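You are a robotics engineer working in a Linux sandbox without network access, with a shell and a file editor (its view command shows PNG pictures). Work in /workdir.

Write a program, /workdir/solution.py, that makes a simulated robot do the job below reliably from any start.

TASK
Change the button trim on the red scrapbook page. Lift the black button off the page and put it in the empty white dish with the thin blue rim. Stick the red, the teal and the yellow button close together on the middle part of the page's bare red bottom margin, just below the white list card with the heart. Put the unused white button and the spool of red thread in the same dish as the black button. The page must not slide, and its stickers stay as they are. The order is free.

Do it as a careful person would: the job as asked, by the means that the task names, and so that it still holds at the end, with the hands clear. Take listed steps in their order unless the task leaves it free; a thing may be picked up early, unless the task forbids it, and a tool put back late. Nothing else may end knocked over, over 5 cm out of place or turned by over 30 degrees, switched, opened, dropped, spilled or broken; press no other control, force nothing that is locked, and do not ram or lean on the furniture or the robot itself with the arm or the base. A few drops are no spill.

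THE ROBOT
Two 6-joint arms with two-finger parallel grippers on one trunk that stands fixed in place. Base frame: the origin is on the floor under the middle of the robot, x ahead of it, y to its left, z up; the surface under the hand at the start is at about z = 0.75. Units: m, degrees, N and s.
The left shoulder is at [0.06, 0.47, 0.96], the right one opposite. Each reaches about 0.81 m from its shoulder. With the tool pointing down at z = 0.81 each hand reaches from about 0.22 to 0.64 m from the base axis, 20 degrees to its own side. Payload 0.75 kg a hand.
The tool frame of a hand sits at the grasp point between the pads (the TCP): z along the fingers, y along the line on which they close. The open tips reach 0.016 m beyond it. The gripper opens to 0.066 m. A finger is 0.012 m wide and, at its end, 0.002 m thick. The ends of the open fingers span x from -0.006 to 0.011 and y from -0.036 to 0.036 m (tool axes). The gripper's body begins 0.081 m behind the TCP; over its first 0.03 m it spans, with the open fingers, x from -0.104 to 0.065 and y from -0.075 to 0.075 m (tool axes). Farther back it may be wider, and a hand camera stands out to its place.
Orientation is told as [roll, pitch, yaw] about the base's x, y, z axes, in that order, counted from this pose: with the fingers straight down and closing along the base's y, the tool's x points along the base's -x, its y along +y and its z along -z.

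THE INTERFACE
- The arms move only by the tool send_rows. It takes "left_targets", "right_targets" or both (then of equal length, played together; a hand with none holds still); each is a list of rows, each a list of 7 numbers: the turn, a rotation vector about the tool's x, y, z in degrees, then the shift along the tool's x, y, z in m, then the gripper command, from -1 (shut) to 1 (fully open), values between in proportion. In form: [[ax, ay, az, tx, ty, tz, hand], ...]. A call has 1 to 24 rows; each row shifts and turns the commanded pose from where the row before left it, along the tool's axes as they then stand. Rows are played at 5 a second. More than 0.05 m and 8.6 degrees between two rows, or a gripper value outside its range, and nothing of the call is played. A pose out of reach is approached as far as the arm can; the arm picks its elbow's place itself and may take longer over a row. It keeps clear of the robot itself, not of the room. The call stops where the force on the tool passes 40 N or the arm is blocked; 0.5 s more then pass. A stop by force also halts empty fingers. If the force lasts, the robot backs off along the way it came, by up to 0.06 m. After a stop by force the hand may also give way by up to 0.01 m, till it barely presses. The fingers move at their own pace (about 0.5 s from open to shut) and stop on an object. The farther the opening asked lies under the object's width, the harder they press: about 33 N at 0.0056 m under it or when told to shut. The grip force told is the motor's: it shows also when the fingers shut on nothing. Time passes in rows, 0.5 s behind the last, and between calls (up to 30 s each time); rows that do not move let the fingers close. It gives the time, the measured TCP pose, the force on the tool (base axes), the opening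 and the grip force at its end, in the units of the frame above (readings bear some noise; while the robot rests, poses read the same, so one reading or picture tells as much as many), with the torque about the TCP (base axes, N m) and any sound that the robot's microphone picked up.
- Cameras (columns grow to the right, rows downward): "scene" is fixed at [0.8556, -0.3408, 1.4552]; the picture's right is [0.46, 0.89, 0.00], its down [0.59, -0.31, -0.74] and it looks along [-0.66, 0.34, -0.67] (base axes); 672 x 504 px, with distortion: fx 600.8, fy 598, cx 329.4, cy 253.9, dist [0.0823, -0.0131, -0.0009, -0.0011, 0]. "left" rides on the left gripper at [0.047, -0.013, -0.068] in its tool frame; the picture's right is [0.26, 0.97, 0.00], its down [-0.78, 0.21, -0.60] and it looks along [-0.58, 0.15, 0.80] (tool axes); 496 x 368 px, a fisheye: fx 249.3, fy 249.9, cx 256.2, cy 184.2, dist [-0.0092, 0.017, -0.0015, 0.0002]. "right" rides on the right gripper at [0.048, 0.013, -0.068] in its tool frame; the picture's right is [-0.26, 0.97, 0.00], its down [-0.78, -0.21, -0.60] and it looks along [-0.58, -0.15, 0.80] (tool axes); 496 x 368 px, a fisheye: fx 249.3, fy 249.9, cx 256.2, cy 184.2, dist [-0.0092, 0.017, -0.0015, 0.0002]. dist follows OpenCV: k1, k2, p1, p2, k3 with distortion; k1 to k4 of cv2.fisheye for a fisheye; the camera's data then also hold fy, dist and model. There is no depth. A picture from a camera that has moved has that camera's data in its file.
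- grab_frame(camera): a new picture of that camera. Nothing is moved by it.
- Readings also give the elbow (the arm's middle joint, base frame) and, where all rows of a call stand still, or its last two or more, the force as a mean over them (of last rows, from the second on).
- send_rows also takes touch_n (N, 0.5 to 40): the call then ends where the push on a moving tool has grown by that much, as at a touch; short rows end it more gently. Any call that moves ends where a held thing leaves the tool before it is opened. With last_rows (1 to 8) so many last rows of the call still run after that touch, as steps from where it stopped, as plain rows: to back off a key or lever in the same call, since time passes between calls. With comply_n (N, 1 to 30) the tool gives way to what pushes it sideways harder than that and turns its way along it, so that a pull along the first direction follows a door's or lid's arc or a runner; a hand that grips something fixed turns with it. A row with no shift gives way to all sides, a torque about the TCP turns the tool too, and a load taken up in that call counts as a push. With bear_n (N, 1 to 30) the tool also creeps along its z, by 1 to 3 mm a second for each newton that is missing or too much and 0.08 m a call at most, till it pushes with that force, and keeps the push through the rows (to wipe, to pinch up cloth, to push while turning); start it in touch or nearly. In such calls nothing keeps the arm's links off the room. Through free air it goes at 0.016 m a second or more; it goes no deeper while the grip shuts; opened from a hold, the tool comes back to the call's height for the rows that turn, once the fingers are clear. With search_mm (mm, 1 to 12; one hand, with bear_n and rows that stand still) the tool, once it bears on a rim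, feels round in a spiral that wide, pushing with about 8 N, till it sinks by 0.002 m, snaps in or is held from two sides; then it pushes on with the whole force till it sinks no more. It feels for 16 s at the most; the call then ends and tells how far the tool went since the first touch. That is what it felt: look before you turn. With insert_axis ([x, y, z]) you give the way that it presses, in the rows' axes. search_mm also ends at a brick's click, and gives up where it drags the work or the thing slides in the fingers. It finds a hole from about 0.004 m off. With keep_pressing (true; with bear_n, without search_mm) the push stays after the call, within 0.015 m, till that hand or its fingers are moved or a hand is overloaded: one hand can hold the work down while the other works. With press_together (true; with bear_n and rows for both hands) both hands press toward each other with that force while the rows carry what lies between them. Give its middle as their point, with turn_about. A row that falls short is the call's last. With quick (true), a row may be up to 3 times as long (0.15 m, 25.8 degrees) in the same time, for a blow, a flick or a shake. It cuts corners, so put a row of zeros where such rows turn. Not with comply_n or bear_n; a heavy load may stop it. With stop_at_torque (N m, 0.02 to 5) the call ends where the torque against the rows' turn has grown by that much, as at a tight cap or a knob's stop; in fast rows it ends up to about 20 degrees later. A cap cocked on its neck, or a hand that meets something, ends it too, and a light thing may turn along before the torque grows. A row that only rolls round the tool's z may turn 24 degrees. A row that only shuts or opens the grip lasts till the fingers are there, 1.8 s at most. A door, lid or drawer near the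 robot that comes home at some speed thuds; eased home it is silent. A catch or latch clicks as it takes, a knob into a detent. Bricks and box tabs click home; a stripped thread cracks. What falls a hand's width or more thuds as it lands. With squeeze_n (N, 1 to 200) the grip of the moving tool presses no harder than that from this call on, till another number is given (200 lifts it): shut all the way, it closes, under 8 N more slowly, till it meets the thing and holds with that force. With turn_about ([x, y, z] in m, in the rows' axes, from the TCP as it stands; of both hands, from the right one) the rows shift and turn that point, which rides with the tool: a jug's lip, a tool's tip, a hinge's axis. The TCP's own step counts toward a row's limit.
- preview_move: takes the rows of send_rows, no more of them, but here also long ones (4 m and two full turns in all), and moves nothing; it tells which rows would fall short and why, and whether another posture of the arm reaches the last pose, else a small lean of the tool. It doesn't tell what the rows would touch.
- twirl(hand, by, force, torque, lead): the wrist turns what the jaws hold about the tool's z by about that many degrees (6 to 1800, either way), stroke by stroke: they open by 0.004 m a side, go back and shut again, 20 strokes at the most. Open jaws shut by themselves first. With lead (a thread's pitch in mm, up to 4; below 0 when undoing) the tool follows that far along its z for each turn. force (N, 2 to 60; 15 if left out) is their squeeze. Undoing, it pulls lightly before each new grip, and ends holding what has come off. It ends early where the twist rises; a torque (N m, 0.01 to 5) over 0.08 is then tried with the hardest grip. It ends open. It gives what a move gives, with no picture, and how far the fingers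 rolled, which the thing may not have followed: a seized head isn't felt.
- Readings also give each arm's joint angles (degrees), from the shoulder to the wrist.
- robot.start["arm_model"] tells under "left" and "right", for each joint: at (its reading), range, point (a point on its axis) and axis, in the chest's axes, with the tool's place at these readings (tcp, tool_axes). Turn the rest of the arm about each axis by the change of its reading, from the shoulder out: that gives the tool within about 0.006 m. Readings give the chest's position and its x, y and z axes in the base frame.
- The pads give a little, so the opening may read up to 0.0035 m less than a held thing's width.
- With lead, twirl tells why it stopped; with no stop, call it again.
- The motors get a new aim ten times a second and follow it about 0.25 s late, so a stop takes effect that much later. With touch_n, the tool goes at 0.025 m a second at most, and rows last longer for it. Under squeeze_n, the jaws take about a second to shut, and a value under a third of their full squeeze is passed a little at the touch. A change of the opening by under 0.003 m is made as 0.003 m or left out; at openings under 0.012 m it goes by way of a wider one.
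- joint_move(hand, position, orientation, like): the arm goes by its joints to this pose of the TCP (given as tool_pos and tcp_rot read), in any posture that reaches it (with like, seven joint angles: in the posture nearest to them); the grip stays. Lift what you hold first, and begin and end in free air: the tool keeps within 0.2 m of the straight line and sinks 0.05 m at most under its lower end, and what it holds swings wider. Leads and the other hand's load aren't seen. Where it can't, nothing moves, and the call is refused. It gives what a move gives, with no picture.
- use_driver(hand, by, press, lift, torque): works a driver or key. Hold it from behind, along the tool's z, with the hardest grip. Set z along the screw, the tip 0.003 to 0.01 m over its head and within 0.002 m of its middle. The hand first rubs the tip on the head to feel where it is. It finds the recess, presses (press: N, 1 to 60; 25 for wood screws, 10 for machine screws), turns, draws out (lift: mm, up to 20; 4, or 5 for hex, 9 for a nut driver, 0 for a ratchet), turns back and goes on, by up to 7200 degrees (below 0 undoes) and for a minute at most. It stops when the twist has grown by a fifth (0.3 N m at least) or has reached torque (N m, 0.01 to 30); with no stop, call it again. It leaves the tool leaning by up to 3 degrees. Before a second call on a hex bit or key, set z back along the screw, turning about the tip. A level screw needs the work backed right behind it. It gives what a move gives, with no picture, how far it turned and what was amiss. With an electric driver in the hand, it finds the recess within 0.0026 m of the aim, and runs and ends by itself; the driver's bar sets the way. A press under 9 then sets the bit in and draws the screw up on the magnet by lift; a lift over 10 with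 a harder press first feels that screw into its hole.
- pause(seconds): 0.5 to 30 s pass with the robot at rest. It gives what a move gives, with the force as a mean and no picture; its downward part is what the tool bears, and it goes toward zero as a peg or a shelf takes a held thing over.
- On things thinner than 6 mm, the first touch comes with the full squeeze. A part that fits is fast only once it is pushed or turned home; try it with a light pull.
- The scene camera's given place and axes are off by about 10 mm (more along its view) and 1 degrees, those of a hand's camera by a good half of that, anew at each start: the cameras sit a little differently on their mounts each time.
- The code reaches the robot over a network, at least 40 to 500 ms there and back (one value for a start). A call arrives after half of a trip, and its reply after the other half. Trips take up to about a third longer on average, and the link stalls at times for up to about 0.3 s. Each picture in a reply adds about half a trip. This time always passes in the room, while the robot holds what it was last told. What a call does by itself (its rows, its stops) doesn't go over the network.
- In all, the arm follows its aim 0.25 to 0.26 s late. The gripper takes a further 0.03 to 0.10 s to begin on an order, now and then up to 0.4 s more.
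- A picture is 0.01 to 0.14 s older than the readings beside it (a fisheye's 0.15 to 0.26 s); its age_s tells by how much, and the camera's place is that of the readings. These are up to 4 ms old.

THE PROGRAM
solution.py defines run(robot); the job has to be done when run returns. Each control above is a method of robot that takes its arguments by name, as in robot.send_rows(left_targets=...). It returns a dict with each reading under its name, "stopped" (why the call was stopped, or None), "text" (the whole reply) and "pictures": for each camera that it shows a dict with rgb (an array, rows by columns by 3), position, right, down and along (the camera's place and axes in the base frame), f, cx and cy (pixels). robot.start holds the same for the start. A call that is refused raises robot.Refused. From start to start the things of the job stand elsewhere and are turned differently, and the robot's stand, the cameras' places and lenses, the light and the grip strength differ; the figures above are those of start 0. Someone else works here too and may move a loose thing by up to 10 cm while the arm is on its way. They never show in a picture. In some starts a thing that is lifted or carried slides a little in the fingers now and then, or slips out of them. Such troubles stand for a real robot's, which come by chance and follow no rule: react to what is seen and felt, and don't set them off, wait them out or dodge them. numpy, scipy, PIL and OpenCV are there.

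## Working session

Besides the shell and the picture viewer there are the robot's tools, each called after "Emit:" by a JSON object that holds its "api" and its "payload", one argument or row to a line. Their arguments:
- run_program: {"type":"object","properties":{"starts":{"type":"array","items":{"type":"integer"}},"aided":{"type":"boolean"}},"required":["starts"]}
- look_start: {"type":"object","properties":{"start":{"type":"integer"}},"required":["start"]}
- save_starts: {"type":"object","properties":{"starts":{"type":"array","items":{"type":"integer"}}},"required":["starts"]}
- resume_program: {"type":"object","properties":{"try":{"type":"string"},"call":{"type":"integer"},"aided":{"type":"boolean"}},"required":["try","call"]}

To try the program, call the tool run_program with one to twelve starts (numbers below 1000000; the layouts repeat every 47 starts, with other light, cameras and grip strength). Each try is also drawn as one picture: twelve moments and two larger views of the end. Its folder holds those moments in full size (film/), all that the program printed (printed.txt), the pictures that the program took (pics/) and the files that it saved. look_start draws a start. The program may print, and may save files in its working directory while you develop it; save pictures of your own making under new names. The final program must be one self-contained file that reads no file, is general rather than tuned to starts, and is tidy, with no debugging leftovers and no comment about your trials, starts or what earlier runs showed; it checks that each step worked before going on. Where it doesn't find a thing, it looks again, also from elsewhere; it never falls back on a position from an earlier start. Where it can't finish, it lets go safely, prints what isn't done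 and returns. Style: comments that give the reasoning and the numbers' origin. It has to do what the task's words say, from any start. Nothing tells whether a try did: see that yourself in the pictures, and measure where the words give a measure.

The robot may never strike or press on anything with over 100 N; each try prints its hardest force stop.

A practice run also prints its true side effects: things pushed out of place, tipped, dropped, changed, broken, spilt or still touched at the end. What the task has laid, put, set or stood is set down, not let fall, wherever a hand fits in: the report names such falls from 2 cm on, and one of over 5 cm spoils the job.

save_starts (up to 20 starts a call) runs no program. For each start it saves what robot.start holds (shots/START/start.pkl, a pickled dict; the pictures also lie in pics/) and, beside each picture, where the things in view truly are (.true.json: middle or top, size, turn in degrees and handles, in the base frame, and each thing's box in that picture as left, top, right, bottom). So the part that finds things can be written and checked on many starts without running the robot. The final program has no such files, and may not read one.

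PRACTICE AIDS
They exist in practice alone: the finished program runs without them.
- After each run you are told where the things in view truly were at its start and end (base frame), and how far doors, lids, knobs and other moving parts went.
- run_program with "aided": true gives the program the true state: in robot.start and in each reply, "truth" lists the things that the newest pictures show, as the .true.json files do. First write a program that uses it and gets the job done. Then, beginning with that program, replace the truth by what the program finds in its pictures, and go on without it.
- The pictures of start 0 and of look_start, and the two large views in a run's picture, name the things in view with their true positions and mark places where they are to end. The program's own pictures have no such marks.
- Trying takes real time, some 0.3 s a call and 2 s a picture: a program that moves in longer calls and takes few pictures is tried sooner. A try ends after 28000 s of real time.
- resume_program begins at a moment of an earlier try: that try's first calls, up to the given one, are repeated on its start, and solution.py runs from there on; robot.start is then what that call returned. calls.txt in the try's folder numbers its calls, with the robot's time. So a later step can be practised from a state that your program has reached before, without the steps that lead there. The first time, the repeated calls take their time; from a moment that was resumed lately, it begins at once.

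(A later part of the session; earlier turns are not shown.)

View /workdir/pics/show.png

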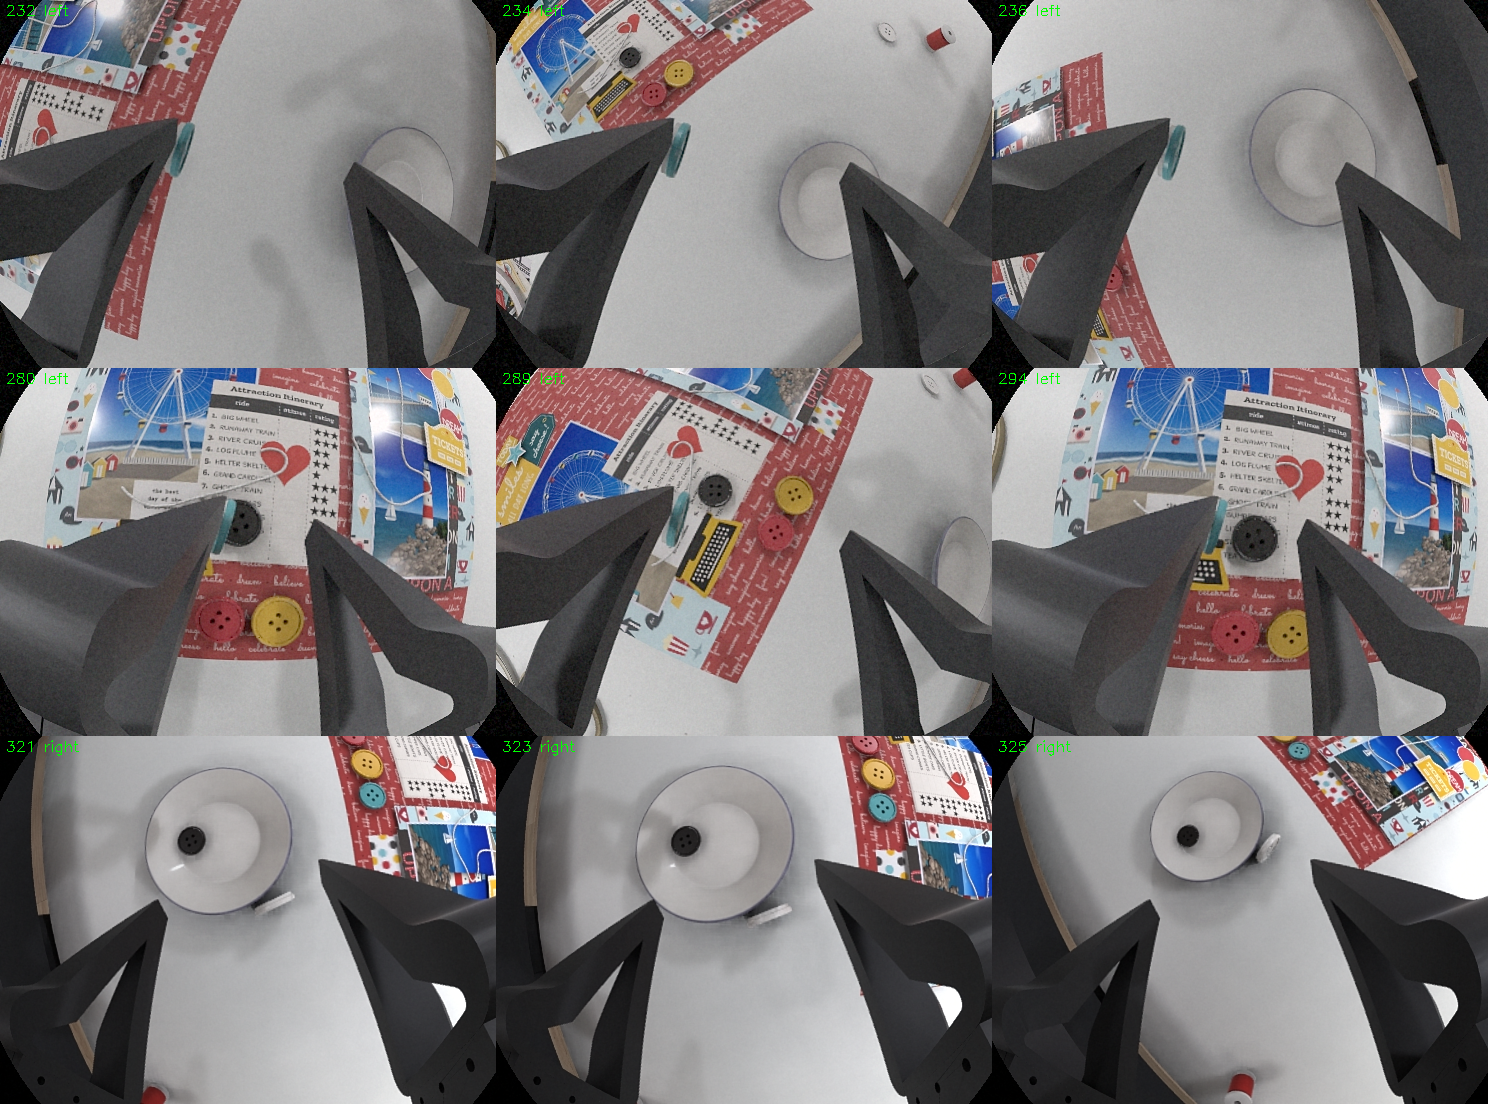

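```bash
cd /workdir; wc -l src/*.py; ls runs | tail -20; cat src/8_job.py
```

```text
  230 src/1_geom.py
  180 src/2_arm.py
  137 src/3_calib.py
  108 src/4_page.py
  288 src/5_things.py
   97 src/6_plan.py
  226 src/7_bench.py
  366 src/8_job.py
 1632 total
029_start33
029_start34
029_start35
029_start36
031_start31
031_start35
031_start36
031_start62
031_start78
031_start83
037_start119
037_start145
037_start160
037_start171
037_start172
037_start197
037_start208
037_start62
038_start145
038_start171
# ---------------------------------------------------------------- the job

# The row in the page's frame: its middle is under the list card and midway across the bare margin
# (v -0.153 to -0.105); the buttons have 4 mm between them.
ROW_MIDDLE, ROW_GAP = np.array([-0.014, -0.129]), 0.004
RELAY_COST = 4.0        # handing a thing over by way of the table, in the units of strain()


class Job(Bench):

    def __init__(self, robot):
        super().__init__(robot)
        self.row = {self.yellow: 0, self.red: -1, self.teal: 1}     # on which side of the row's middle
        # In the dish the buttons lie side by side at the foot of the far wall, which leaves the bottom to the spool.
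        self.dish_spots = {self.black: (0.02, 0.0155), self.white: (0.017, -0.0145), self.spool: (0.0, 0.0)}
        # The row comes first, as pressing it tells the fingertips' true height, which the black button needs.
        # The spool, which could be knocked over in the dish, comes last.
        self.order = [*self.row, *self.dish_spots]
        self.pressed, self.mishaps, self.dish_pushed = set(), [], np.zeros(2)

    # ---- planning

    def home(self, thing):
        """Where the thing is to go, by what is known now."""
        if thing in self.row:
            u, v = ROW_MIDDLE
            if thing is not self.yellow and self.is_home(self.yellow):
                u = self.page.local(self.yellow.xy)[0]
            return self.page.world((u + self.row[thing] * (self.yellow.radius + ROW_GAP + thing.radius), v))
        if self.dish.xy is None:
            raise Trouble("the dish is not to be seen")
        # The spool has to stand on the flat bottom; a button may lie 7 mm up the wall.
        reach, spare = (Dish.FLAT - 0.002, 0.006) if thing is self.spool else (Dish.FLAT + 0.007, 0.002)
        spots = np.vstack([part * (reach - thing.radius) * unit(np.arange(0, 360, 10)) for part in (0.3, 0.7, 1.0)])
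        room = np.full(len(spots), thing.radius + spare)
        for other in self.around(thing, self.dish):
            room = np.minimum(room, apart(spots, other.xy - self.dish.xy) - other.radius)
        return self.dish.xy + spots[np.argmax(room - 0.01 * apart(spots, self.dish_spots[thing]))]

    def is_home(self, thing):
        if not thing.seen:
            return False
        if thing not in self.row:
            return self.in_dish(thing.xy)
        # 8 mm off, the widest button still lies wholly on the margin.
        return not thing.fallen and (abs(self.page.local(thing.xy) - self.page.local(self.home(thing))) < 0.008).all()

    def is_done(self, thing):
        return self.is_home(thing) and (thing in self.pressed or thing not in self.row)

    def stance(self, arm, thing, xy, tilt):
        def dislike(heading):
            # The twine leaves the fingers room beside the black button only within 25 degrees of this heading.
            on_card = thing is self.black and self.page.covers(xy)
            cost = on_card * (max(abs(wrap(heading - self.page.yaw - 110)) - 25, 0) / 5) ** 2
            cost += (xy is thing.xy) * (max(thing.askew(heading) - 8, 0) / 4) ** 2
            return cost + sum(2 * ramp(abs(wrap(heading - failed)), 30, 0)
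                              for who, where, failed in self.mishaps if who is arm and apart(where, xy) < 0.025)

        tip = at(xy, self.release_height(thing, xy) + thing.GRIP_HEIGHT + thing.RELEASE * self.in_dish(xy))
        return best_stance(arm, tip, 2 * (thing.radius + thing.ROOM), self.around(thing), tilt, dislike)

    def release_height(self, thing, xy):
        """The lowest that its underside can go at xy: in the dish its edge meets the wall."""
        return self.dish.surface(apart(xy, self.dish.xy) + thing.radius) if self.in_dish(xy) else self.floor_at(xy)

    def leg(self, arm, thing, start, end):
        """Cost and tilt of one carry. The tilt is kept throughout, so that the thing stays level."""
        def cost(xy, tilt):
            return self.stance(arm, thing, xy, tilt).cost + ((tilt - 31) / 6) ** 2     # the camera sees best near 30

        return min((cost(start, tilt) + cost(end, tilt), tilt) for tilt in TILTS)

    def hemmed_in(self, thing):
        """Whether it has come to lie so close beside the dish that no hand has room to take it."""
        if self.dish.xy is None or self.in_dish(thing.xy):
            return False
        return (apart(thing.xy, self.dish.xy) < self.dish.radius + thing.radius + 0.01
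                and min(self.leg(arm, thing, thing.xy, thing.xy)[0] for arm in self.arms) > HOPELESS)

    def free_spots(self, thing):
        """Bare places on the table in front of the robot, those nearest to both shoulders first."""
        spots = Grid((0.4, 0.0), np.array([0.12, 0.15]), 0.03).xy.reshape(-1, 2)
        room = np.min([apart(spots, other.xy) - other.radius for other in self.around()], 0)
        free = (room > 0.05) & ~self.page.covers(spots, 0.035)
        cost = np.max([apart(spots, arm.chain.shoulder) for arm in self.arms], 0)
        cost += 0.02 / (spots[:, 0] - PLATFORM_FRONT) + ramp(self.clutter(spots, thing.radius + 0.015), 0.25, 0.8)
        return spots[free][np.argsort(cost[free])]

    def plan(self, thing):
        """The arm and tilt for the next carry, and a place on the table if the other arm has to take over."""
        home = self.home(thing)
        options = [(*self.leg(arm, thing, thing.xy, home), arm, None) for arm in self.arms]
        if min(option[0] for option in options) > RELAY_COST:
            for spot, (first, second) in itertools.product(self.free_spots(thing)[:4], (self.arms, self.arms[::-1])):
                cost, tilt = self.leg(first, thing, thing.xy, spot)
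                options.append((cost + self.leg(second, thing, spot, home)[0] + RELAY_COST, tilt, first, spot))
        cost, tilt, arm, spot = min(options, key=lambda option: option[0])
        if cost > HOPELESS:
            raise Trouble(f"no hand has room to reach the {thing.name} and its place")
        return arm, tilt, spot

    # ---- handling

    def approach(self, arm, thing, tilt):
        """Bring the open hand over the thing and see that it is still there. Returns the heading."""
        expected, heading = thing.xy, self.stance(arm, thing, thing.xy, tilt).heading
        self.use(arm).opening = 2 * (thing.radius + thing.ROOM)
        self.travel(arm, at(expected, thing.top + 0.03), leaning(heading, tilt))
        if not self.confirm(thing, self.watch(arm), thing.xy, NEARBY):
            raise Trouble(f"the {thing.name} is not where it seemed to be")
        if apart(thing.xy, expected) > 0.02 or thing.askew(heading) > 25:
            raise Trouble(f"the {thing.name} has been moved")
        return heading

    def grip_point(self, arm, thing, heading):
        """A new, close look at the thing: where the fingertips are to take it."""
        xy = thing.centre(arm.look(), thing.xy, thing.top)
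        if xy is None:
            raise Trouble(f"the {thing.name} does not show between the fingers")
        thing.xy = xy
        # On the page, go by this hand's presses: under their load the tips read about 1 mm too low.
        extra = 0.0013 + np.median(arm.touches or -0.0004) if self.page.covers(xy) else 0.0
        return at(xy + thing.GRIP_AHEAD * unit(heading), thing.floor + thing.GRIP_HEIGHT + extra)

    def take(self, arm, thing, tilt):
        """Pick the thing up. Returns the middle of its underside from the fingertips, in the tool's axes."""
        heading = self.approach(arm, thing, tilt)
        axes = leaning(heading, tilt)
        for leeway in (0.0, 0.0, 0.0, 0.0, 0.0002, 0.0004, 0.0007, 0.001):
            above = at(thing.xy + thing.GRIP_AHEAD * unit(heading), thing.floor + thing.GRIP_HEIGHT + 0.014)
            arm.follow([arm.joints(above, axes)], step=0.006)
            goal = self.grip_point(arm, thing, heading)
            arm.aim(goal, 0.0008)
            arm.sink(goal[2])
            miss = arm.tip - self.grip_point(arm, thing, heading)
            # Fingers that shut while they touch the page would drag it; too high, they miss a button's edge.
            lowest, highest = (-0.0009, 0.00015) if self.page.covers(thing.xy) else (-0.004, thing.GRIP_HEIGHT / 3)
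            if apart(miss, (0, 0)) < 0.0025 + leeway and lowest - leeway < miss[2] < highest + leeway:
                break
            arm.rise(0.025)
        else:
            raise Trouble(f"the fingers do not come down squarely beside the {thing.name}")
        arm.grip(0.0)
        arm.load, thing.seen = thing, False
        self.pressed.discard(thing)
        arm.check_load()
        tip, axes = arm.pose()
        hold = (at(thing.xy + axes[:2, 1] * ((tip[:2] - thing.xy) @ axes[:2, 1]), thing.floor) - tip) @ axes
        arm.rise(0.03)
        return hold

    def check_page(self, view):
        """Fit the page's place to a close view; if that fails, someone has moved it."""
        if self.page.refine([view]) < 0.6:
            views = [view, self.overview()]
            self.page = Page(views)
            if self.page.refine(views) < SURE:
                raise Trouble("the page's margin is not to be made out")

    def carry(self, arm, thing, tilt, spot):
        """Bring the load above its place, which may have been moved meanwhile. Returns the place and the axes."""
        searched = False
        for _ in range(4):
            xy = self.home(thing) if spot is None else spot
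            stance = self.stance(arm, thing, xy, tilt)
            if stance.cost > HOPELESS:
                break
            axes = leaning(stance.heading, tilt)
            self.travel(arm, at(xy, self.floor_at(xy) + thing.GRIP_HEIGHT + 0.032), axes)
            view = self.watch(arm)
            if spot is not None:
                return spot, axes
            if thing in self.row:
                self.check_page(view)
            elif not (self.confirm(self.dish, view, self.dish.xy, NEARBY) or searched):
                searched = bool(self.search(self.dish))
                continue
            if apart(self.home(thing), xy) < 0.015:
                return self.home(thing), axes
        raise Trouble(f"the {arm.side} hand does not get to the {thing.name}'s place")

    def put(self, arm, thing, tilt, hold, spot):
        """Set the load down at its home, or at spot if one is given."""
        xy, axes = self.carry(arm, thing, tilt, spot)
        floor = self.release_height(thing, xy)
        arm.follow([arm.joints(at(xy, floor + 0.013) - axes @ hold, axes)], step=0.006)
        into_dish, dish_was, view = self.in_dish(xy), self.dish.xy, self.watch(arm)
        if into_dish and apart(self.dish.xy, dish_was) > 0.006:
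            raise Trouble("the dish has been moved")
        # The thing may have slid in the fingers on the way.
        tip, axes = arm.pose()
        underside = tip + axes @ hold
        seen = thing.centre(view, underside[:2], underside[2] + thing.height)
        goal = at(xy, floor + thing.RELEASE) - (at(underside if seen is None else seen, underside[2]) - tip)
        arm.aim(goal, 0.0008 if thing in self.row else 0.0015)
        arm.sink(goal[2])
        arm.load = None
        arm.grip(2 * (thing.radius + 0.7 * thing.ROOM))
        self.note(thing, xy, seen=False)
        arm.rise(thing.height + 0.025)
        if not self.confirm(thing, self.watch(arm), thing.xy, 0.04):
            raise Trouble(f"the {thing.name} does not show where it was set down")

    def move(self, thing):
        """One carry; if the thing's place cannot be got at in two tries, it goes back to where it was."""
        arm, tilt, spot = self.plan(thing)
        hold = self.take(arm, thing, tilt)
        for place in (spot, spot, thing.xy):
            try:
                return self.put(arm, thing, tilt, hold, place)
            except Trouble as trouble:
                if not arm.load:
                    raise
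                self.learn(trouble)
                arm.rise(0.02)
        raise Trouble(f"the {thing.name} has no place to go")

    def turn_over(self, thing):
        """Right a button that lies on its face.

        Taken at a steep tilt, it stands on edge once the hand is rolled over; the tilts are the steepest that
        the housing and the camera allow. Held lightly and drawn back along the table, it then pivots between
        the pads till it leans far enough to tip the right way.
        """
        steep, rolled, opening, options = 42, -52, 2 * thing.radius + 0.012, []
        for arm, spot in itertools.product(self.arms, self.free_spots(thing)[:6]):
            stance = best_stance(arm, at(spot, TABLE + 0.007), opening, self.around(thing), rolled)
            options.append((stance.cost + self.stance(arm, thing, thing.xy, steep).cost, stance.heading, arm, spot))
        cost, heading, arm, spot = min(options, key=lambda option: option[0], default=(np.inf,) * 4)
        if cost > HOPELESS:
            raise Trouble(f"there is no room to turn the {thing.name} over")
        hold = self.take(arm, thing, steep) + leaning(0, steep).T @ UP * thing.height / 2
        axes = leaning(heading, rolled)
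        goal = at(spot + 0.01 * unit(heading), TABLE + thing.radius) - axes @ hold
        self.travel(arm, goal + 0.02 * UP, axes)
        arm.aim(goal, 0.005)
        arm.sink(goal[2])
        arm.grip(0.0, squeeze=2)
        arm.load = None
        self.note(thing, spot, seen=False)
        arm.nudge(goal - at(0.018 * unit(heading), thing.radius / 2))
        arm.grip(opening)
        arm.rise(0.05)

    def push_dish(self, thing):
        """Push the dish's rim with the shut fingers, 25 mm away from a thing; in all it must stay within 5 cm."""
        dish, tilt, options = self.dish, 28, []
        for arm, aside in itertools.product(self.arms, (0, -25, 25, -50, 50)):
            way = bearing(dish.xy - thing.xy) + aside
            shift, goal = 0.025 * unit(way), dish.xy + 0.025 * unit(way)
            if (apart(self.dish_pushed, -shift) > 0.04 or self.page.covers(goal, dish.radius - 0.01)
                    or goal[0] < PLATFORM_FRONT + dish.radius + 0.015
                    or any(apart(goal, other.xy) < dish.radius + other.radius
                           for other in self.around(dish, thing) if not self.in_dish(other.xy))):
                continue
            # The tips pass over a button and under the rim. The fingers' sloping underside would tip the dish.
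            tip = at(dish.xy - (dish.radius + 0.02) * unit(way), TABLE + 0.014)
            stance = best_stance(arm, tip, 0.0, self.around(), tilt,
                                 lambda heading, way=way: HOPELESS * (abs(wrap(heading - way)) > 100))
            options.append((stance.cost + abs(aside) / 25, stance.heading, arm, tip, shift))
        cost, heading, arm, tip, shift = min(options, key=lambda option: option[0], default=(np.inf,) * 5)
        if cost > HOPELESS:
            raise Trouble(f"there is no room to push the dish off the {thing.name}")
        self.use(arm).opening, axes = 0.0, leaning(heading, tilt)
        self.travel(arm, tip + 0.02 * UP, axes)
        arm.aim(tip, 0.004)
        arm.sink(tip[2])
        self.dish_pushed += shift
        self.note(dish, dish.xy + shift, seen=False)
        # The first 15 mm of the stroke are free; afterwards the fingers come back from under the rim.
        arm.follow([arm.joints(tip + at(part * shift, 0.0), axes) for part in (0.4, 0.8, 1.2, 1.6, 1.0)], step=0.004)
        arm.rise(0.04)
        thing.seen = False
        self.search(dish)

    def stick(self, thing):
        """Press a button down with the shut fingertips on its middle, so that they cannot touch the page."""
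        options = [(*self.leg(arm, thing, thing.xy, thing.xy), arm) for arm in self.arms]
        _, tilt, arm = min(options, key=lambda option: option[0])
        axes = leaning(self.approach(arm, thing, tilt), tilt)
        top, arm.opening = at(thing.xy, thing.top), 0.0
        arm.follow([arm.joints(top + 0.01 * UP, axes)], step=0.006)
        arm.aim(top, 0.002)
        held_up = arm.press(top[2])
        arm.rise(0.03)
        arm.grip(2 * (thing.radius + thing.ROOM))
        if abs(held_up) > 0.0035 or not self.confirm(thing, arm.look(), thing.xy, 0.04):
            raise Trouble(f"the press did not come down on the {thing.name}")
        self.pressed.add(thing)
        arm.touches.append(held_up)

    def learn(self, trouble):
        """Tell of a mishap, and shun the stance in which it came about."""
        print(trouble)
        tip, axes = self.active.pose()
        self.mishaps.append((self.active, tip, bearing(axes[:, 2])))

    def let_go(self, arm):
        """Get the fingers out from between the things; what they still hold is set down on the spot."""
        thing, arm.load = arm.load, None
        with contextlib.suppress(Halt):
            if arm.opening == 0 and arm.gap > 0.003:
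                arm.sink(self.floor_at(arm.tip[:2]) + (thing.GRIP_HEIGHT if thing else 0.01))
                arm.grip(min(arm.gap + 0.008, FULL_GAP))
            if thing:
                self.note(thing, arm.tip[:2], seen=False)
            if arm.tip[2] < TABLE + 0.07:
                arm.rise(0.05)

    def deliver(self, thing):
        """Bring one thing home, starting anew from wherever it is found after a mishap."""
        for _ in range(12):
            if self.is_done(thing):
                return
            try:
                if not thing.seen:
                    self.search(thing)
                elif self.is_home(thing):
                    self.stick(thing)
                elif self.hemmed_in(thing):
                    self.push_dish(thing)
                elif thing.fallen and thing in self.row:
                    self.turn_over(thing)
                else:
                    self.move(thing)
            except Unseen as trouble:
                print(trouble)
                return self.let_go(self.active)
            except Trouble as trouble:
                self.learn(trouble)
                self.let_go(self.active)
                thing.seen = False

    def inspect(self):
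        """A new look at everything, as something may have been moved since it was set down."""
        views = []
        for thing in self.around():
            if isinstance(thing, Button) and self.in_dish(thing.xy) and self.spool.fallen and self.is_home(self.spool):
                continue        # the lying spool may hide it
            if not any(self.confirm(thing, view, thing.xy, 0.02) for view in views[-1:]):
                thing.seen = False
                with contextlib.suppress(Trouble):
                    views.append(self.search(thing))

    def work(self):
        try:
            self.survey()
            for _ in range(3):
                for thing in self.order:
                    self.deliver(thing)
                self.inspect()
                if all(map(self.is_done, self.order)):
                    break
        except Trouble as trouble:
            print(trouble)
        for arm in self.arms:
            self.let_go(arm)
            with contextlib.suppress(Halt):
                self.park(arm)
        undone = [thing.name for thing in self.order if not self.is_done(thing)]
        print("Not done: " + ", ".join(undone) + "." if undone else "The job is done.")


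def run(robot):
    Job(robot).work()
```

```bash
cd /workdir; cat src/1_geom.py src/2_arm.py
```

```text
"""Change the button trim on a scrapbook page.

The arms' readings are a centimetre and some degrees off, so the program first calibrates joints and
cameras against the print on the page and against its own fingertips. Each thing is then taken and set
down under the eye of the hand's camera, with the fingers leaning away from the shoulder: upright they
do not reach the page. Units: metres, degrees, newtons; base frame unless told otherwise.
"""
import collections
import contextlib
import itertools

import cv2
import numpy as np
from scipy import ndimage
from scipy.optimize import least_squares
from scipy.spatial.transform import Rotation

TABLE = 0.75                    # the work surface, as given
PAPER = TABLE + 0.0003          # the page's red paper; its photos and cards lie up to 5 mm higher
UP = np.array([0.0, 0.0, 1.0])

# Outline of a finger's end in the tool frame, with y counted outward from the pad: far end and near end of
# the back's edge, the two corners of the tip, far end of the pad's edge. Measured in the hand cameras.
FINGER = np.array([[13.46, 11.76, -8.0], [8.42, 1.97, 16.0], [5.81, 0.07, 16.06],
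                   [-1.27, -0.04, 15.86], [-12.24, 2.98, -15.0]]) / 1000
TIP = np.array([-0.0013, 0.0, 0.016])   # between the two tip corners that are lowest when the hand leans
FULL_GAP = 0.066
SQUEEZE = 20                    # ample for these light things, and it leaves the thread undented


class Trouble(Exception):
    """A step did not work out; the text says what was seen."""


class Halt(Trouble):
    """The robot ended a move early."""


class Unseen(Trouble):
    """A thing was not found, though the whole table was searched."""


# ---------------------------------------------------------------- geometry

def turn(axis, degrees):
    """Rotation matrix about x, y or z (axis 0, 1 or 2)."""
    c, s = np.cos(np.radians(degrees)), np.sin(np.radians(degrees))
    i, j = (axis + 1) % 3, (axis + 2) % 3
    m = np.eye(3)
    m[i, i], m[i, j], m[j, i], m[j, j] = c, -s, s, c
    return m


def twist(vector):
    """Rotation matrix of a rotation vector in degrees."""
    return cv2.Rodrigues(np.radians(np.asarray(vector, float)))[0]


def unit(degrees):
    """Level unit vector(s) of a compass direction."""
    return np.stack([np.cos(np.radians(degrees)), np.sin(np.radians(degrees))], -1)


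def bearing(vector):
    return np.degrees(np.arctan2(vector[1], vector[0]))


def wrap(degrees):
    return (degrees + 180) % 360 - 180


def at(xy, z):
    """Point(s) above xy at height z."""
    xy = np.asarray(xy, float)[..., :2]
    return np.concatenate([xy, np.broadcast_to(z, xy.shape[:-1])[..., None]], -1)


def apart(a, b):
    """Level distance."""
    return np.linalg.norm(np.asarray(a)[..., :2] - np.asarray(b)[..., :2], axis=-1)


def leaning(heading, tilt):
    """Tool axes with the fingers pointing tilt degrees off the vertical toward heading.

    The jaws close level, across the heading, and the hand's camera is on top: at a tilt of 29 degrees it
    looks straight down on the fingertips. With a tilt below 0 the hand is rolled over, camera underneath.
    """
    return turn(2, heading) @ turn(1, -abs(tilt)) @ np.diag([np.sign(tilt), -np.sign(tilt), -1.0])


class Chain:
    """Kinematics of one arm. Joints: swing, lift, elbow bend, forearm roll, wrist bend, hand roll."""

    TOOL = turn(1, 90)      # tool axes in the forearm's frame with a straight wrist

    def __init__(self, start, side):
        model = start["arm_model"][side]
        points = np.array(model["point"])
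        self.shoulder = points[1] + start["chest position"]
        self.upper = np.linalg.norm(points[3] - points[1])
        self.fore = np.linalg.norm(points[5] - points[3])
        self.hand = np.linalg.norm(model["tcp"] - points[5])

    def forward(self, q):
        swing = turn(2, q[0])
        forearm = swing @ turn(1, q[2] - q[1])
        axes = forearm @ turn(0, q[3]) @ turn(1, q[4]) @ turn(0, q[5]) @ self.TOOL
        elbow = self.shoulder + self.upper * (swing @ turn(1, -q[1]))[:, 0]
        return elbow + self.fore * forearm[:, 0] + self.hand * axes[:, 2], axes

    def inverse(self, position, axes):
        """Joints with the elbow up and the wrist bent down; beyond reach the elbow comes out straight."""
        wrist = position - self.hand * axes[:, 2] - self.shoulder
        span, a, b = np.linalg.norm(wrist), self.upper, self.fore
        bend = np.arccos(np.clip((span ** 2 - a * a - b * b) / (2 * a * b), -1, 1))
        lift = np.degrees(np.arcsin(wrist[2] / span) + np.arctan2(b * np.sin(bend), a + b * np.cos(bend)))
        swing, bend = bearing(wrist), np.degrees(bend)
        m = (turn(2, swing) @ turn(1, bend - lift)).T @ axes @ self.TOOL.T
        wrist_joints = np.arctan2([m[1, 0], np.hypot(m[0, 1], m[0, 2]), m[0, 1]], [-m[2, 0], m[0, 0], m[0, 2]])
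        return np.r_[swing, lift, bend, np.degrees(wrist_joints)]


# ---------------------------------------------------------------- cameras

def sample(image, pixels):
    """Image values (all channels) at fractional pixels of any shape."""
    flat = np.nan_to_num(pixels).astype(np.float32)
    rows = flat.reshape(-1, flat.shape[-2], 2)
    values = cv2.remap(image, rows, None, cv2.INTER_LINEAR, borderMode=cv2.BORDER_CONSTANT)
    return values.reshape(pixels.shape[:-1] + image.shape[2:])


def white_balance(picture):
    """Gains for red, green and blue that undo a camera's colour cast, by the white table in its picture."""
    pixels = np.asarray(picture["rgb"], np.float32).reshape(-1, 3)
    pixels = pixels[pixels.max(1) < 250]        # what is burnt out has lost its tint
    white = np.median(pixels[pixels.min(1) >= np.percentile(pixels.min(1), 75)], 0)
    return white.max() / white


class View:
    """A picture with its lens. Its pose follows the owner's calibration (an Arm or the SceneCamera)."""

    def __init__(self, picture, owner, q=None, gap=None):
        self.rgb = np.minimum(np.asarray(picture["rgb"], np.float32) * owner.gains, 255)
        self.focal = np.array([picture["f"], picture.get("fy", picture["f"])])
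        self.middle = np.array([picture["cx"], picture["cy"]])
        self.dist = np.array(picture.get("dist", np.zeros(5)), float)
        self.fisheye = picture.get("model") == "fisheye"
        self.owner, self.q, self.gap = owner, q, gap
        self.features = None
        self.place()
        self.valid = self.usable_pixels()

    def place(self):
        self.position, self.axes = self.owner.camera_pose(self.q, self.owner.errors)

    def pixels(self, rays):
        """Pixels of directions given in the camera's axes."""
        d, across = self.dist, np.hypot(rays[..., 0], rays[..., 1]) + 1e-12
        angle = np.arctan2(across, rays[..., 2])
        if self.fisheye:
            t = np.minimum(angle, 1.6) ** 2
            flat = rays[..., :2] * (angle * (1 + t * (d[0] + t * (d[1] + t * (d[2] + t * d[3])))) / across)[..., None]
        else:
            radius = np.tan(np.minimum(angle, 0.9))     # the lens formula holds only near the picture
            x, y, t = rays[..., 0] * radius / across, rays[..., 1] * radius / across, radius ** 2
            k = 1 + t * (d[0] + t * (d[1] + t * d[4]))
            flat = np.stack([x * k + 2 * d[2] * x * y + d[3] * (t + 2 * x * x),
                             y * k + d[2] * (t + 2 * y * y) + 2 * d[3] * x * y], -1)
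        return flat * self.focal + self.middle

    def project(self, points):
        return self.pixels((points - self.position) @ self.axes)

    def usable_pixels(self):
        """1 where the picture shows the room: not the fingers, nor the fisheye's dark corners."""
        valid = np.zeros(self.rgb.shape[:2], np.float32)
        valid[2:-2, 2:-2] = 1
        if self.q is None:
            return valid
        rows, columns = np.indices(valid.shape)
        valid[np.hypot(columns - self.middle[0], rows - self.middle[1]) > 1.04 * self.focal[0]] = 0
        position, axes = self.owner.mount(self.owner.errors)
        knuckle = [[0.02, 0.08, -0.07], [0.025, 0.036, -0.048], [0.024, 0.024, -0.04]]
        bulk = np.vstack([knuckle, FINGER, [[-0.03, 0.004, -0.07], [-0.03, 0.08, -0.07]]])
        for side in (1, -1):
            corners = (bulk + [0, self.gap / 2, 0]) * [1, side, 1]
            outline = np.concatenate([np.linspace(a, b, 8) for a, b in zip(corners, np.roll(corners, -1, 0))])
            outline = np.round(self.pixels((outline - position) @ axes)).astype(np.int32)
            cv2.fillPoly(valid, [outline], 0)
            cv2.polylines(valid, [outline], True, 0, 5)
        return valid

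    def colours(self, points):
        """Colours at points in the room, and whether the picture shows each."""
        pixels = self.project(points)
        return sample(self.rgb, pixels), sample(self.valid, pixels) > 0.99


class Grid:
    """A square patch of the table as an image: rows run along x, columns along y."""

    def __init__(self, middle, half, step):
        self.step, self.corner = step, np.asarray(middle)[:2] - half
        count = np.round(2 * np.broadcast_to(half, 2) / step).astype(int) + 1
        self.xy = self.corner + step * np.moveaxis(np.indices(count), 0, -1)

    def picture(self, view, z):
        """What the view shows of the level plane at height z, as seen from straight above."""
        return view.colours(at(self.xy, z))


def picture_pose(picture):
    axes = np.column_stack([picture["right"], picture["down"], picture["along"]])
    return np.array(picture["position"], float), Rotation.from_matrix(axes).as_matrix()


class SceneCamera:
    """The fixed camera; errors are its shift (mm) and its turn (degrees) from the given pose."""

    SPREAD = np.array([10, 10, 10, 1, 1, 1.0])      # as given for this camera

    def __init__(self, picture):
        self.position, self.axes = picture_pose(picture)
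        self.errors, self.gains = np.zeros(6), white_balance(picture)

    def camera_pose(self, _, errors):
        return self.position + errors[:3] / 1000, twist(errors[3:]) @ self.axes
# ---------------------------------------------------------------- the arms

class Arm:
    """One arm with its camera. Joint vectors q are as read; points and axes are true, by the calibration.

    errors: six joint offsets (degrees), then the camera's shift (mm) and turn (degrees) on its mount.
    """

    SPREAD = np.array([1.5, 1, 1, 2.5, 2, 2, 5, 5, 5, 0.4, 0.4, 0.5])
    # How far a joint's command must come back before friction lets the joint turn round: a little under
    # what the readings show, so that a correction falls short rather than overshoots.
    PLAY = np.array([0.25, 2.0, 0.7, 0.6, 0.5, 0.6])
    PRESS = 0.014       # the soft joints bear with about 0.5 N for each millimetre of command: 7 N

    def __init__(self, robot, side):
        self.robot, self.side, self.chain = robot, side, Chain(robot.start, side)
        self.outward = 1 if side == "left" else -1
        self.errors, self.gains = np.zeros(12), white_balance(robot.start["pictures"][side])
        self.read(robot.start)
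        position, axes = self.chain.forward(self.q)
        camera, camera_axes = picture_pose(robot.start["pictures"][side])
        self.given_mount = (camera - position) @ axes, axes.T @ camera_axes
        self.command = self.q.copy()
        self.opening, self.load = FULL_GAP, None
        self.touches = []       # how far above a known surface the tips read when they pressed on it
        self.lead = np.array([-self.PLAY / 2, self.PLAY / 2])   # command minus reading, moving back and forth
        self.lead[:, 1] += 0.5                                  # the arm's weight makes the lift joint sag

    def read(self, reply):
        # The pose is told ten times finer than the joint angles, so the joints are taken from it.
        roll, pitch, yaw = reply[self.side + "_tcp_rot"]
        axes = turn(2, yaw) @ turn(1, pitch) @ turn(0, roll) @ np.diag([-1.0, 1.0, -1.0])
        self.q = self.chain.inverse(np.array(reply[self.side + "_tool_pos"]), axes)
        self.gap = reply[self.side + "_finger_gap"]

    def mount(self, errors):
        return self.given_mount[0] + errors[6:9] / 1000, twist(errors[9:]) @ self.given_mount[1]

    def camera_pose(self, q, errors):
        position, axes = self.chain.forward(q + errors[:6])
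        shift, mount_axes = self.mount(errors)
        return position + axes @ shift, axes @ mount_axes

    def pose(self, q=None):
        """The true place of the fingertips and the tool's true axes."""
        position, axes = self.chain.forward((self.q if q is None else q) + self.errors[:6])
        return position + axes @ TIP, axes

    @property
    def tip(self):
        return self.pose()[0]

    def joints(self, tip, axes):
        return self.chain.inverse(tip - axes @ TIP, axes) - self.errors[:6]

    def levers(self, q=None):
        """How the fingertips move (m per degree) with each joint, as columns."""
        q = self.q if q is None else q
        tip = self.pose(q)[0]
        return np.column_stack([(self.pose(q + 0.1 * e)[0] - tip) * 10 for e in np.eye(6)])

    def look(self):
        picture = self.robot.grab_frame(camera=self.side)["pictures"][self.side]
        return View(picture, self, self.q.copy(), self.gap)

    def play(self, commands, step=0.04, rests=2, **options):
        """Command a list of joint vectors, in rows of at most step and 7.5 degrees, then some rows of rest."""
        grip = float(np.clip(2 * self.opening / FULL_GAP - 1, -1, 1))

        def row(a, b):
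            (position, axes), (next_position, next_axes) = self.chain.forward(a), self.chain.forward(b)
            rotation = Rotation.from_matrix(axes.T @ next_axes).as_rotvec(degrees=True)
            return np.r_[rotation, (next_position - position) @ axes]

        def stations_after(a, b):
            for count in itertools.count(1):
                stations = np.linspace(a, b, count + 1)
                moves = np.reshape([row(*pair) for pair in zip(stations, stations[1:])], (-1, 2, 3))
                if (np.linalg.norm(moves, axis=2) < (7.5, step)).all():
                    return stations[1:]

        commands = [self.command, *commands]
        stations = [q for pair in zip(commands, commands[1:]) for q in stations_after(*pair)] + commands[-1:] * rests
        for part in np.array_split(stations, -(-len(stations) // 24)):
            rows = [[*row(*pair).tolist(), grip] for pair in zip([self.command, *part], part)]
            try:
                reply = self.robot.send_rows(**{self.side + "_targets": rows}, **options)
            except self.robot.Refused as refusal:
                raise Halt(f"a move of the {self.side} hand was refused: {refusal}") from refusal
            self.read(reply)
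            halted = reply["stopped"] or "out of reach" in reply["text"]
            self.command = self.q.copy() if halted else part[-1]        # a halt takes the command back to the hand
            self.check_load()
            if halted:
                raise Halt(f"the {self.side} hand was {reply['stopped'] or 'sent out of reach'}")

    def follow(self, path, **options):
        """Move through joint vectors, leading each joint by what its friction needs in its direction."""
        lead, turned_at, sense, commands = self.command - self.q, self.q, np.zeros(6), []
        for before, q in zip([self.q, *path], path):
            way = np.sign(q - before) * (abs(q - before) > 0.02)
            turned_at = np.where((way != 0) & (way != sense), before, turned_at)
            sense = np.where(way != 0, way, sense)
            lead = np.select([way > 0, way < 0], [np.maximum(lead, self.lead[1]), np.minimum(lead, self.lead[0])], lead)
            commands.append(q + lead)
        self.play(commands, **options)
        for joint in np.flatnonzero((self.q - turned_at) * sense > 0.1):
            forth, lag = int(sense[joint] > 0), (self.command - self.q)[joint]
            self.lead[forth, joint] = lag
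            if joint != 1:      # the lift joint's friction grows with its load: one way tells little of the other
                self.lead[1 - forth, joint] = lag - sense[joint] * self.PLAY[joint]

    def nudge(self, goal):
        """A move of a few millimetres by swing, lift and one more joint, which sets the reach.

        That is the wrist: a nearly straight elbow would have to turn far, and make the lift joint turn round.
        But with the forearm rolled by a quarter turn the wrist has next to no say in the reach.
        """
        levers = self.levers()
        reach = abs((self.tip - self.chain.shoulder) @ levers)
        joints = [0, 1, 4 if reach[4] > reach[2] / 4 else 2]
        change = np.zeros(6)
        change[joints] = np.linalg.solve(levers[:, joints], goal - self.tip)
        change[abs(change) * np.linalg.norm(levers, axis=0) < 0.0004] = 0
        self.follow([self.q + change], step=0.006, rests=1)

    def lift_step(self, height):
        """The turn of the lift joint alone that raises the tips by height.

        Friction holds the other joints meanwhile, so the tips do not wander while they touch the page.
        """
        return np.eye(6)[1] * height / self.levers()[2, 1]

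    def grip(self, opening, squeeze=SQUEEZE):
        self.opening = opening
        self.play([], rests=2, squeeze_n=squeeze)

    def check_load(self):
        """The pads give, so a held thing reads up to 3.5 mm thinner than it is."""
        load = self.load
        if load and not load.widths[0] - 0.0045 < self.gap < load.widths[1] + 0.002:
            load.xy, self.load = self.tip[:2], None
            raise Trouble(f"the {load.name} is not held: the fingers are {self.gap * 1000:.0f} mm apart")

    def aim(self, goal, tolerance):
        """Bring the tips to where the lift joint alone takes them down to goal; tells how far off they stay."""
        for tries_left in range(5, -1, -1):
            lever = self.levers()[:, 1]
            arc, height = lever / lever[2], self.tip[2] - goal[2]
            miss = apart(self.tip, goal + arc * height)
            if miss > 0.03:     # friction and sag account for a centimetre at the most
                raise Trouble(f"the {self.side} hand is not where it was sent")
            if miss < tolerance or not tries_left:
                return miss
            # Each nudge goes down a little: turning the lift joint round would cost its whole play.
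            self.nudge(goal + arc * max(height - 0.0008, min(height, 0.004)))

    def sink(self, z):
        """Lower the tips to z by the lift joint, which sticks and slips by about a millimetre."""
        for _ in range(6):
            rest = self.tip[2] - z
            if rest < 0.0005:
                break
            self.play([self.command - self.lift_step(max(rest - 0.001, 0.001))], step=0.0015, rests=1)
        # Left at the edge of its play, the joint would creep on.
        self.play([self.command + np.eye(6)[1] * self.PLAY[1] / 3], rests=0)

    def press(self, z):
        """Bear on what lies at height z for a second. Tells how far above z the tips were held up."""
        self.play([self.command - self.lift_step(self.tip[2] - z + self.PRESS)], step=0.002, rests=3)
        return self.tip[2] - z

    def rise(self, height):
        """Straight up; by the lift joint alone till the tips are clear, as the others would drag them along."""
        tip, axes = self.pose()
        self.follow([self.q + self.lift_step(0.01)], step=0.008, rests=1)
        for _ in range(4):
            if self.tip[2] < tip[2] + 0.004:
                self.play([self.command + self.lift_step(0.007)], step=0.008, rests=1)
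        self.follow([self.joints(tip + height * UP, axes)], step=0.008, rests=0)
```

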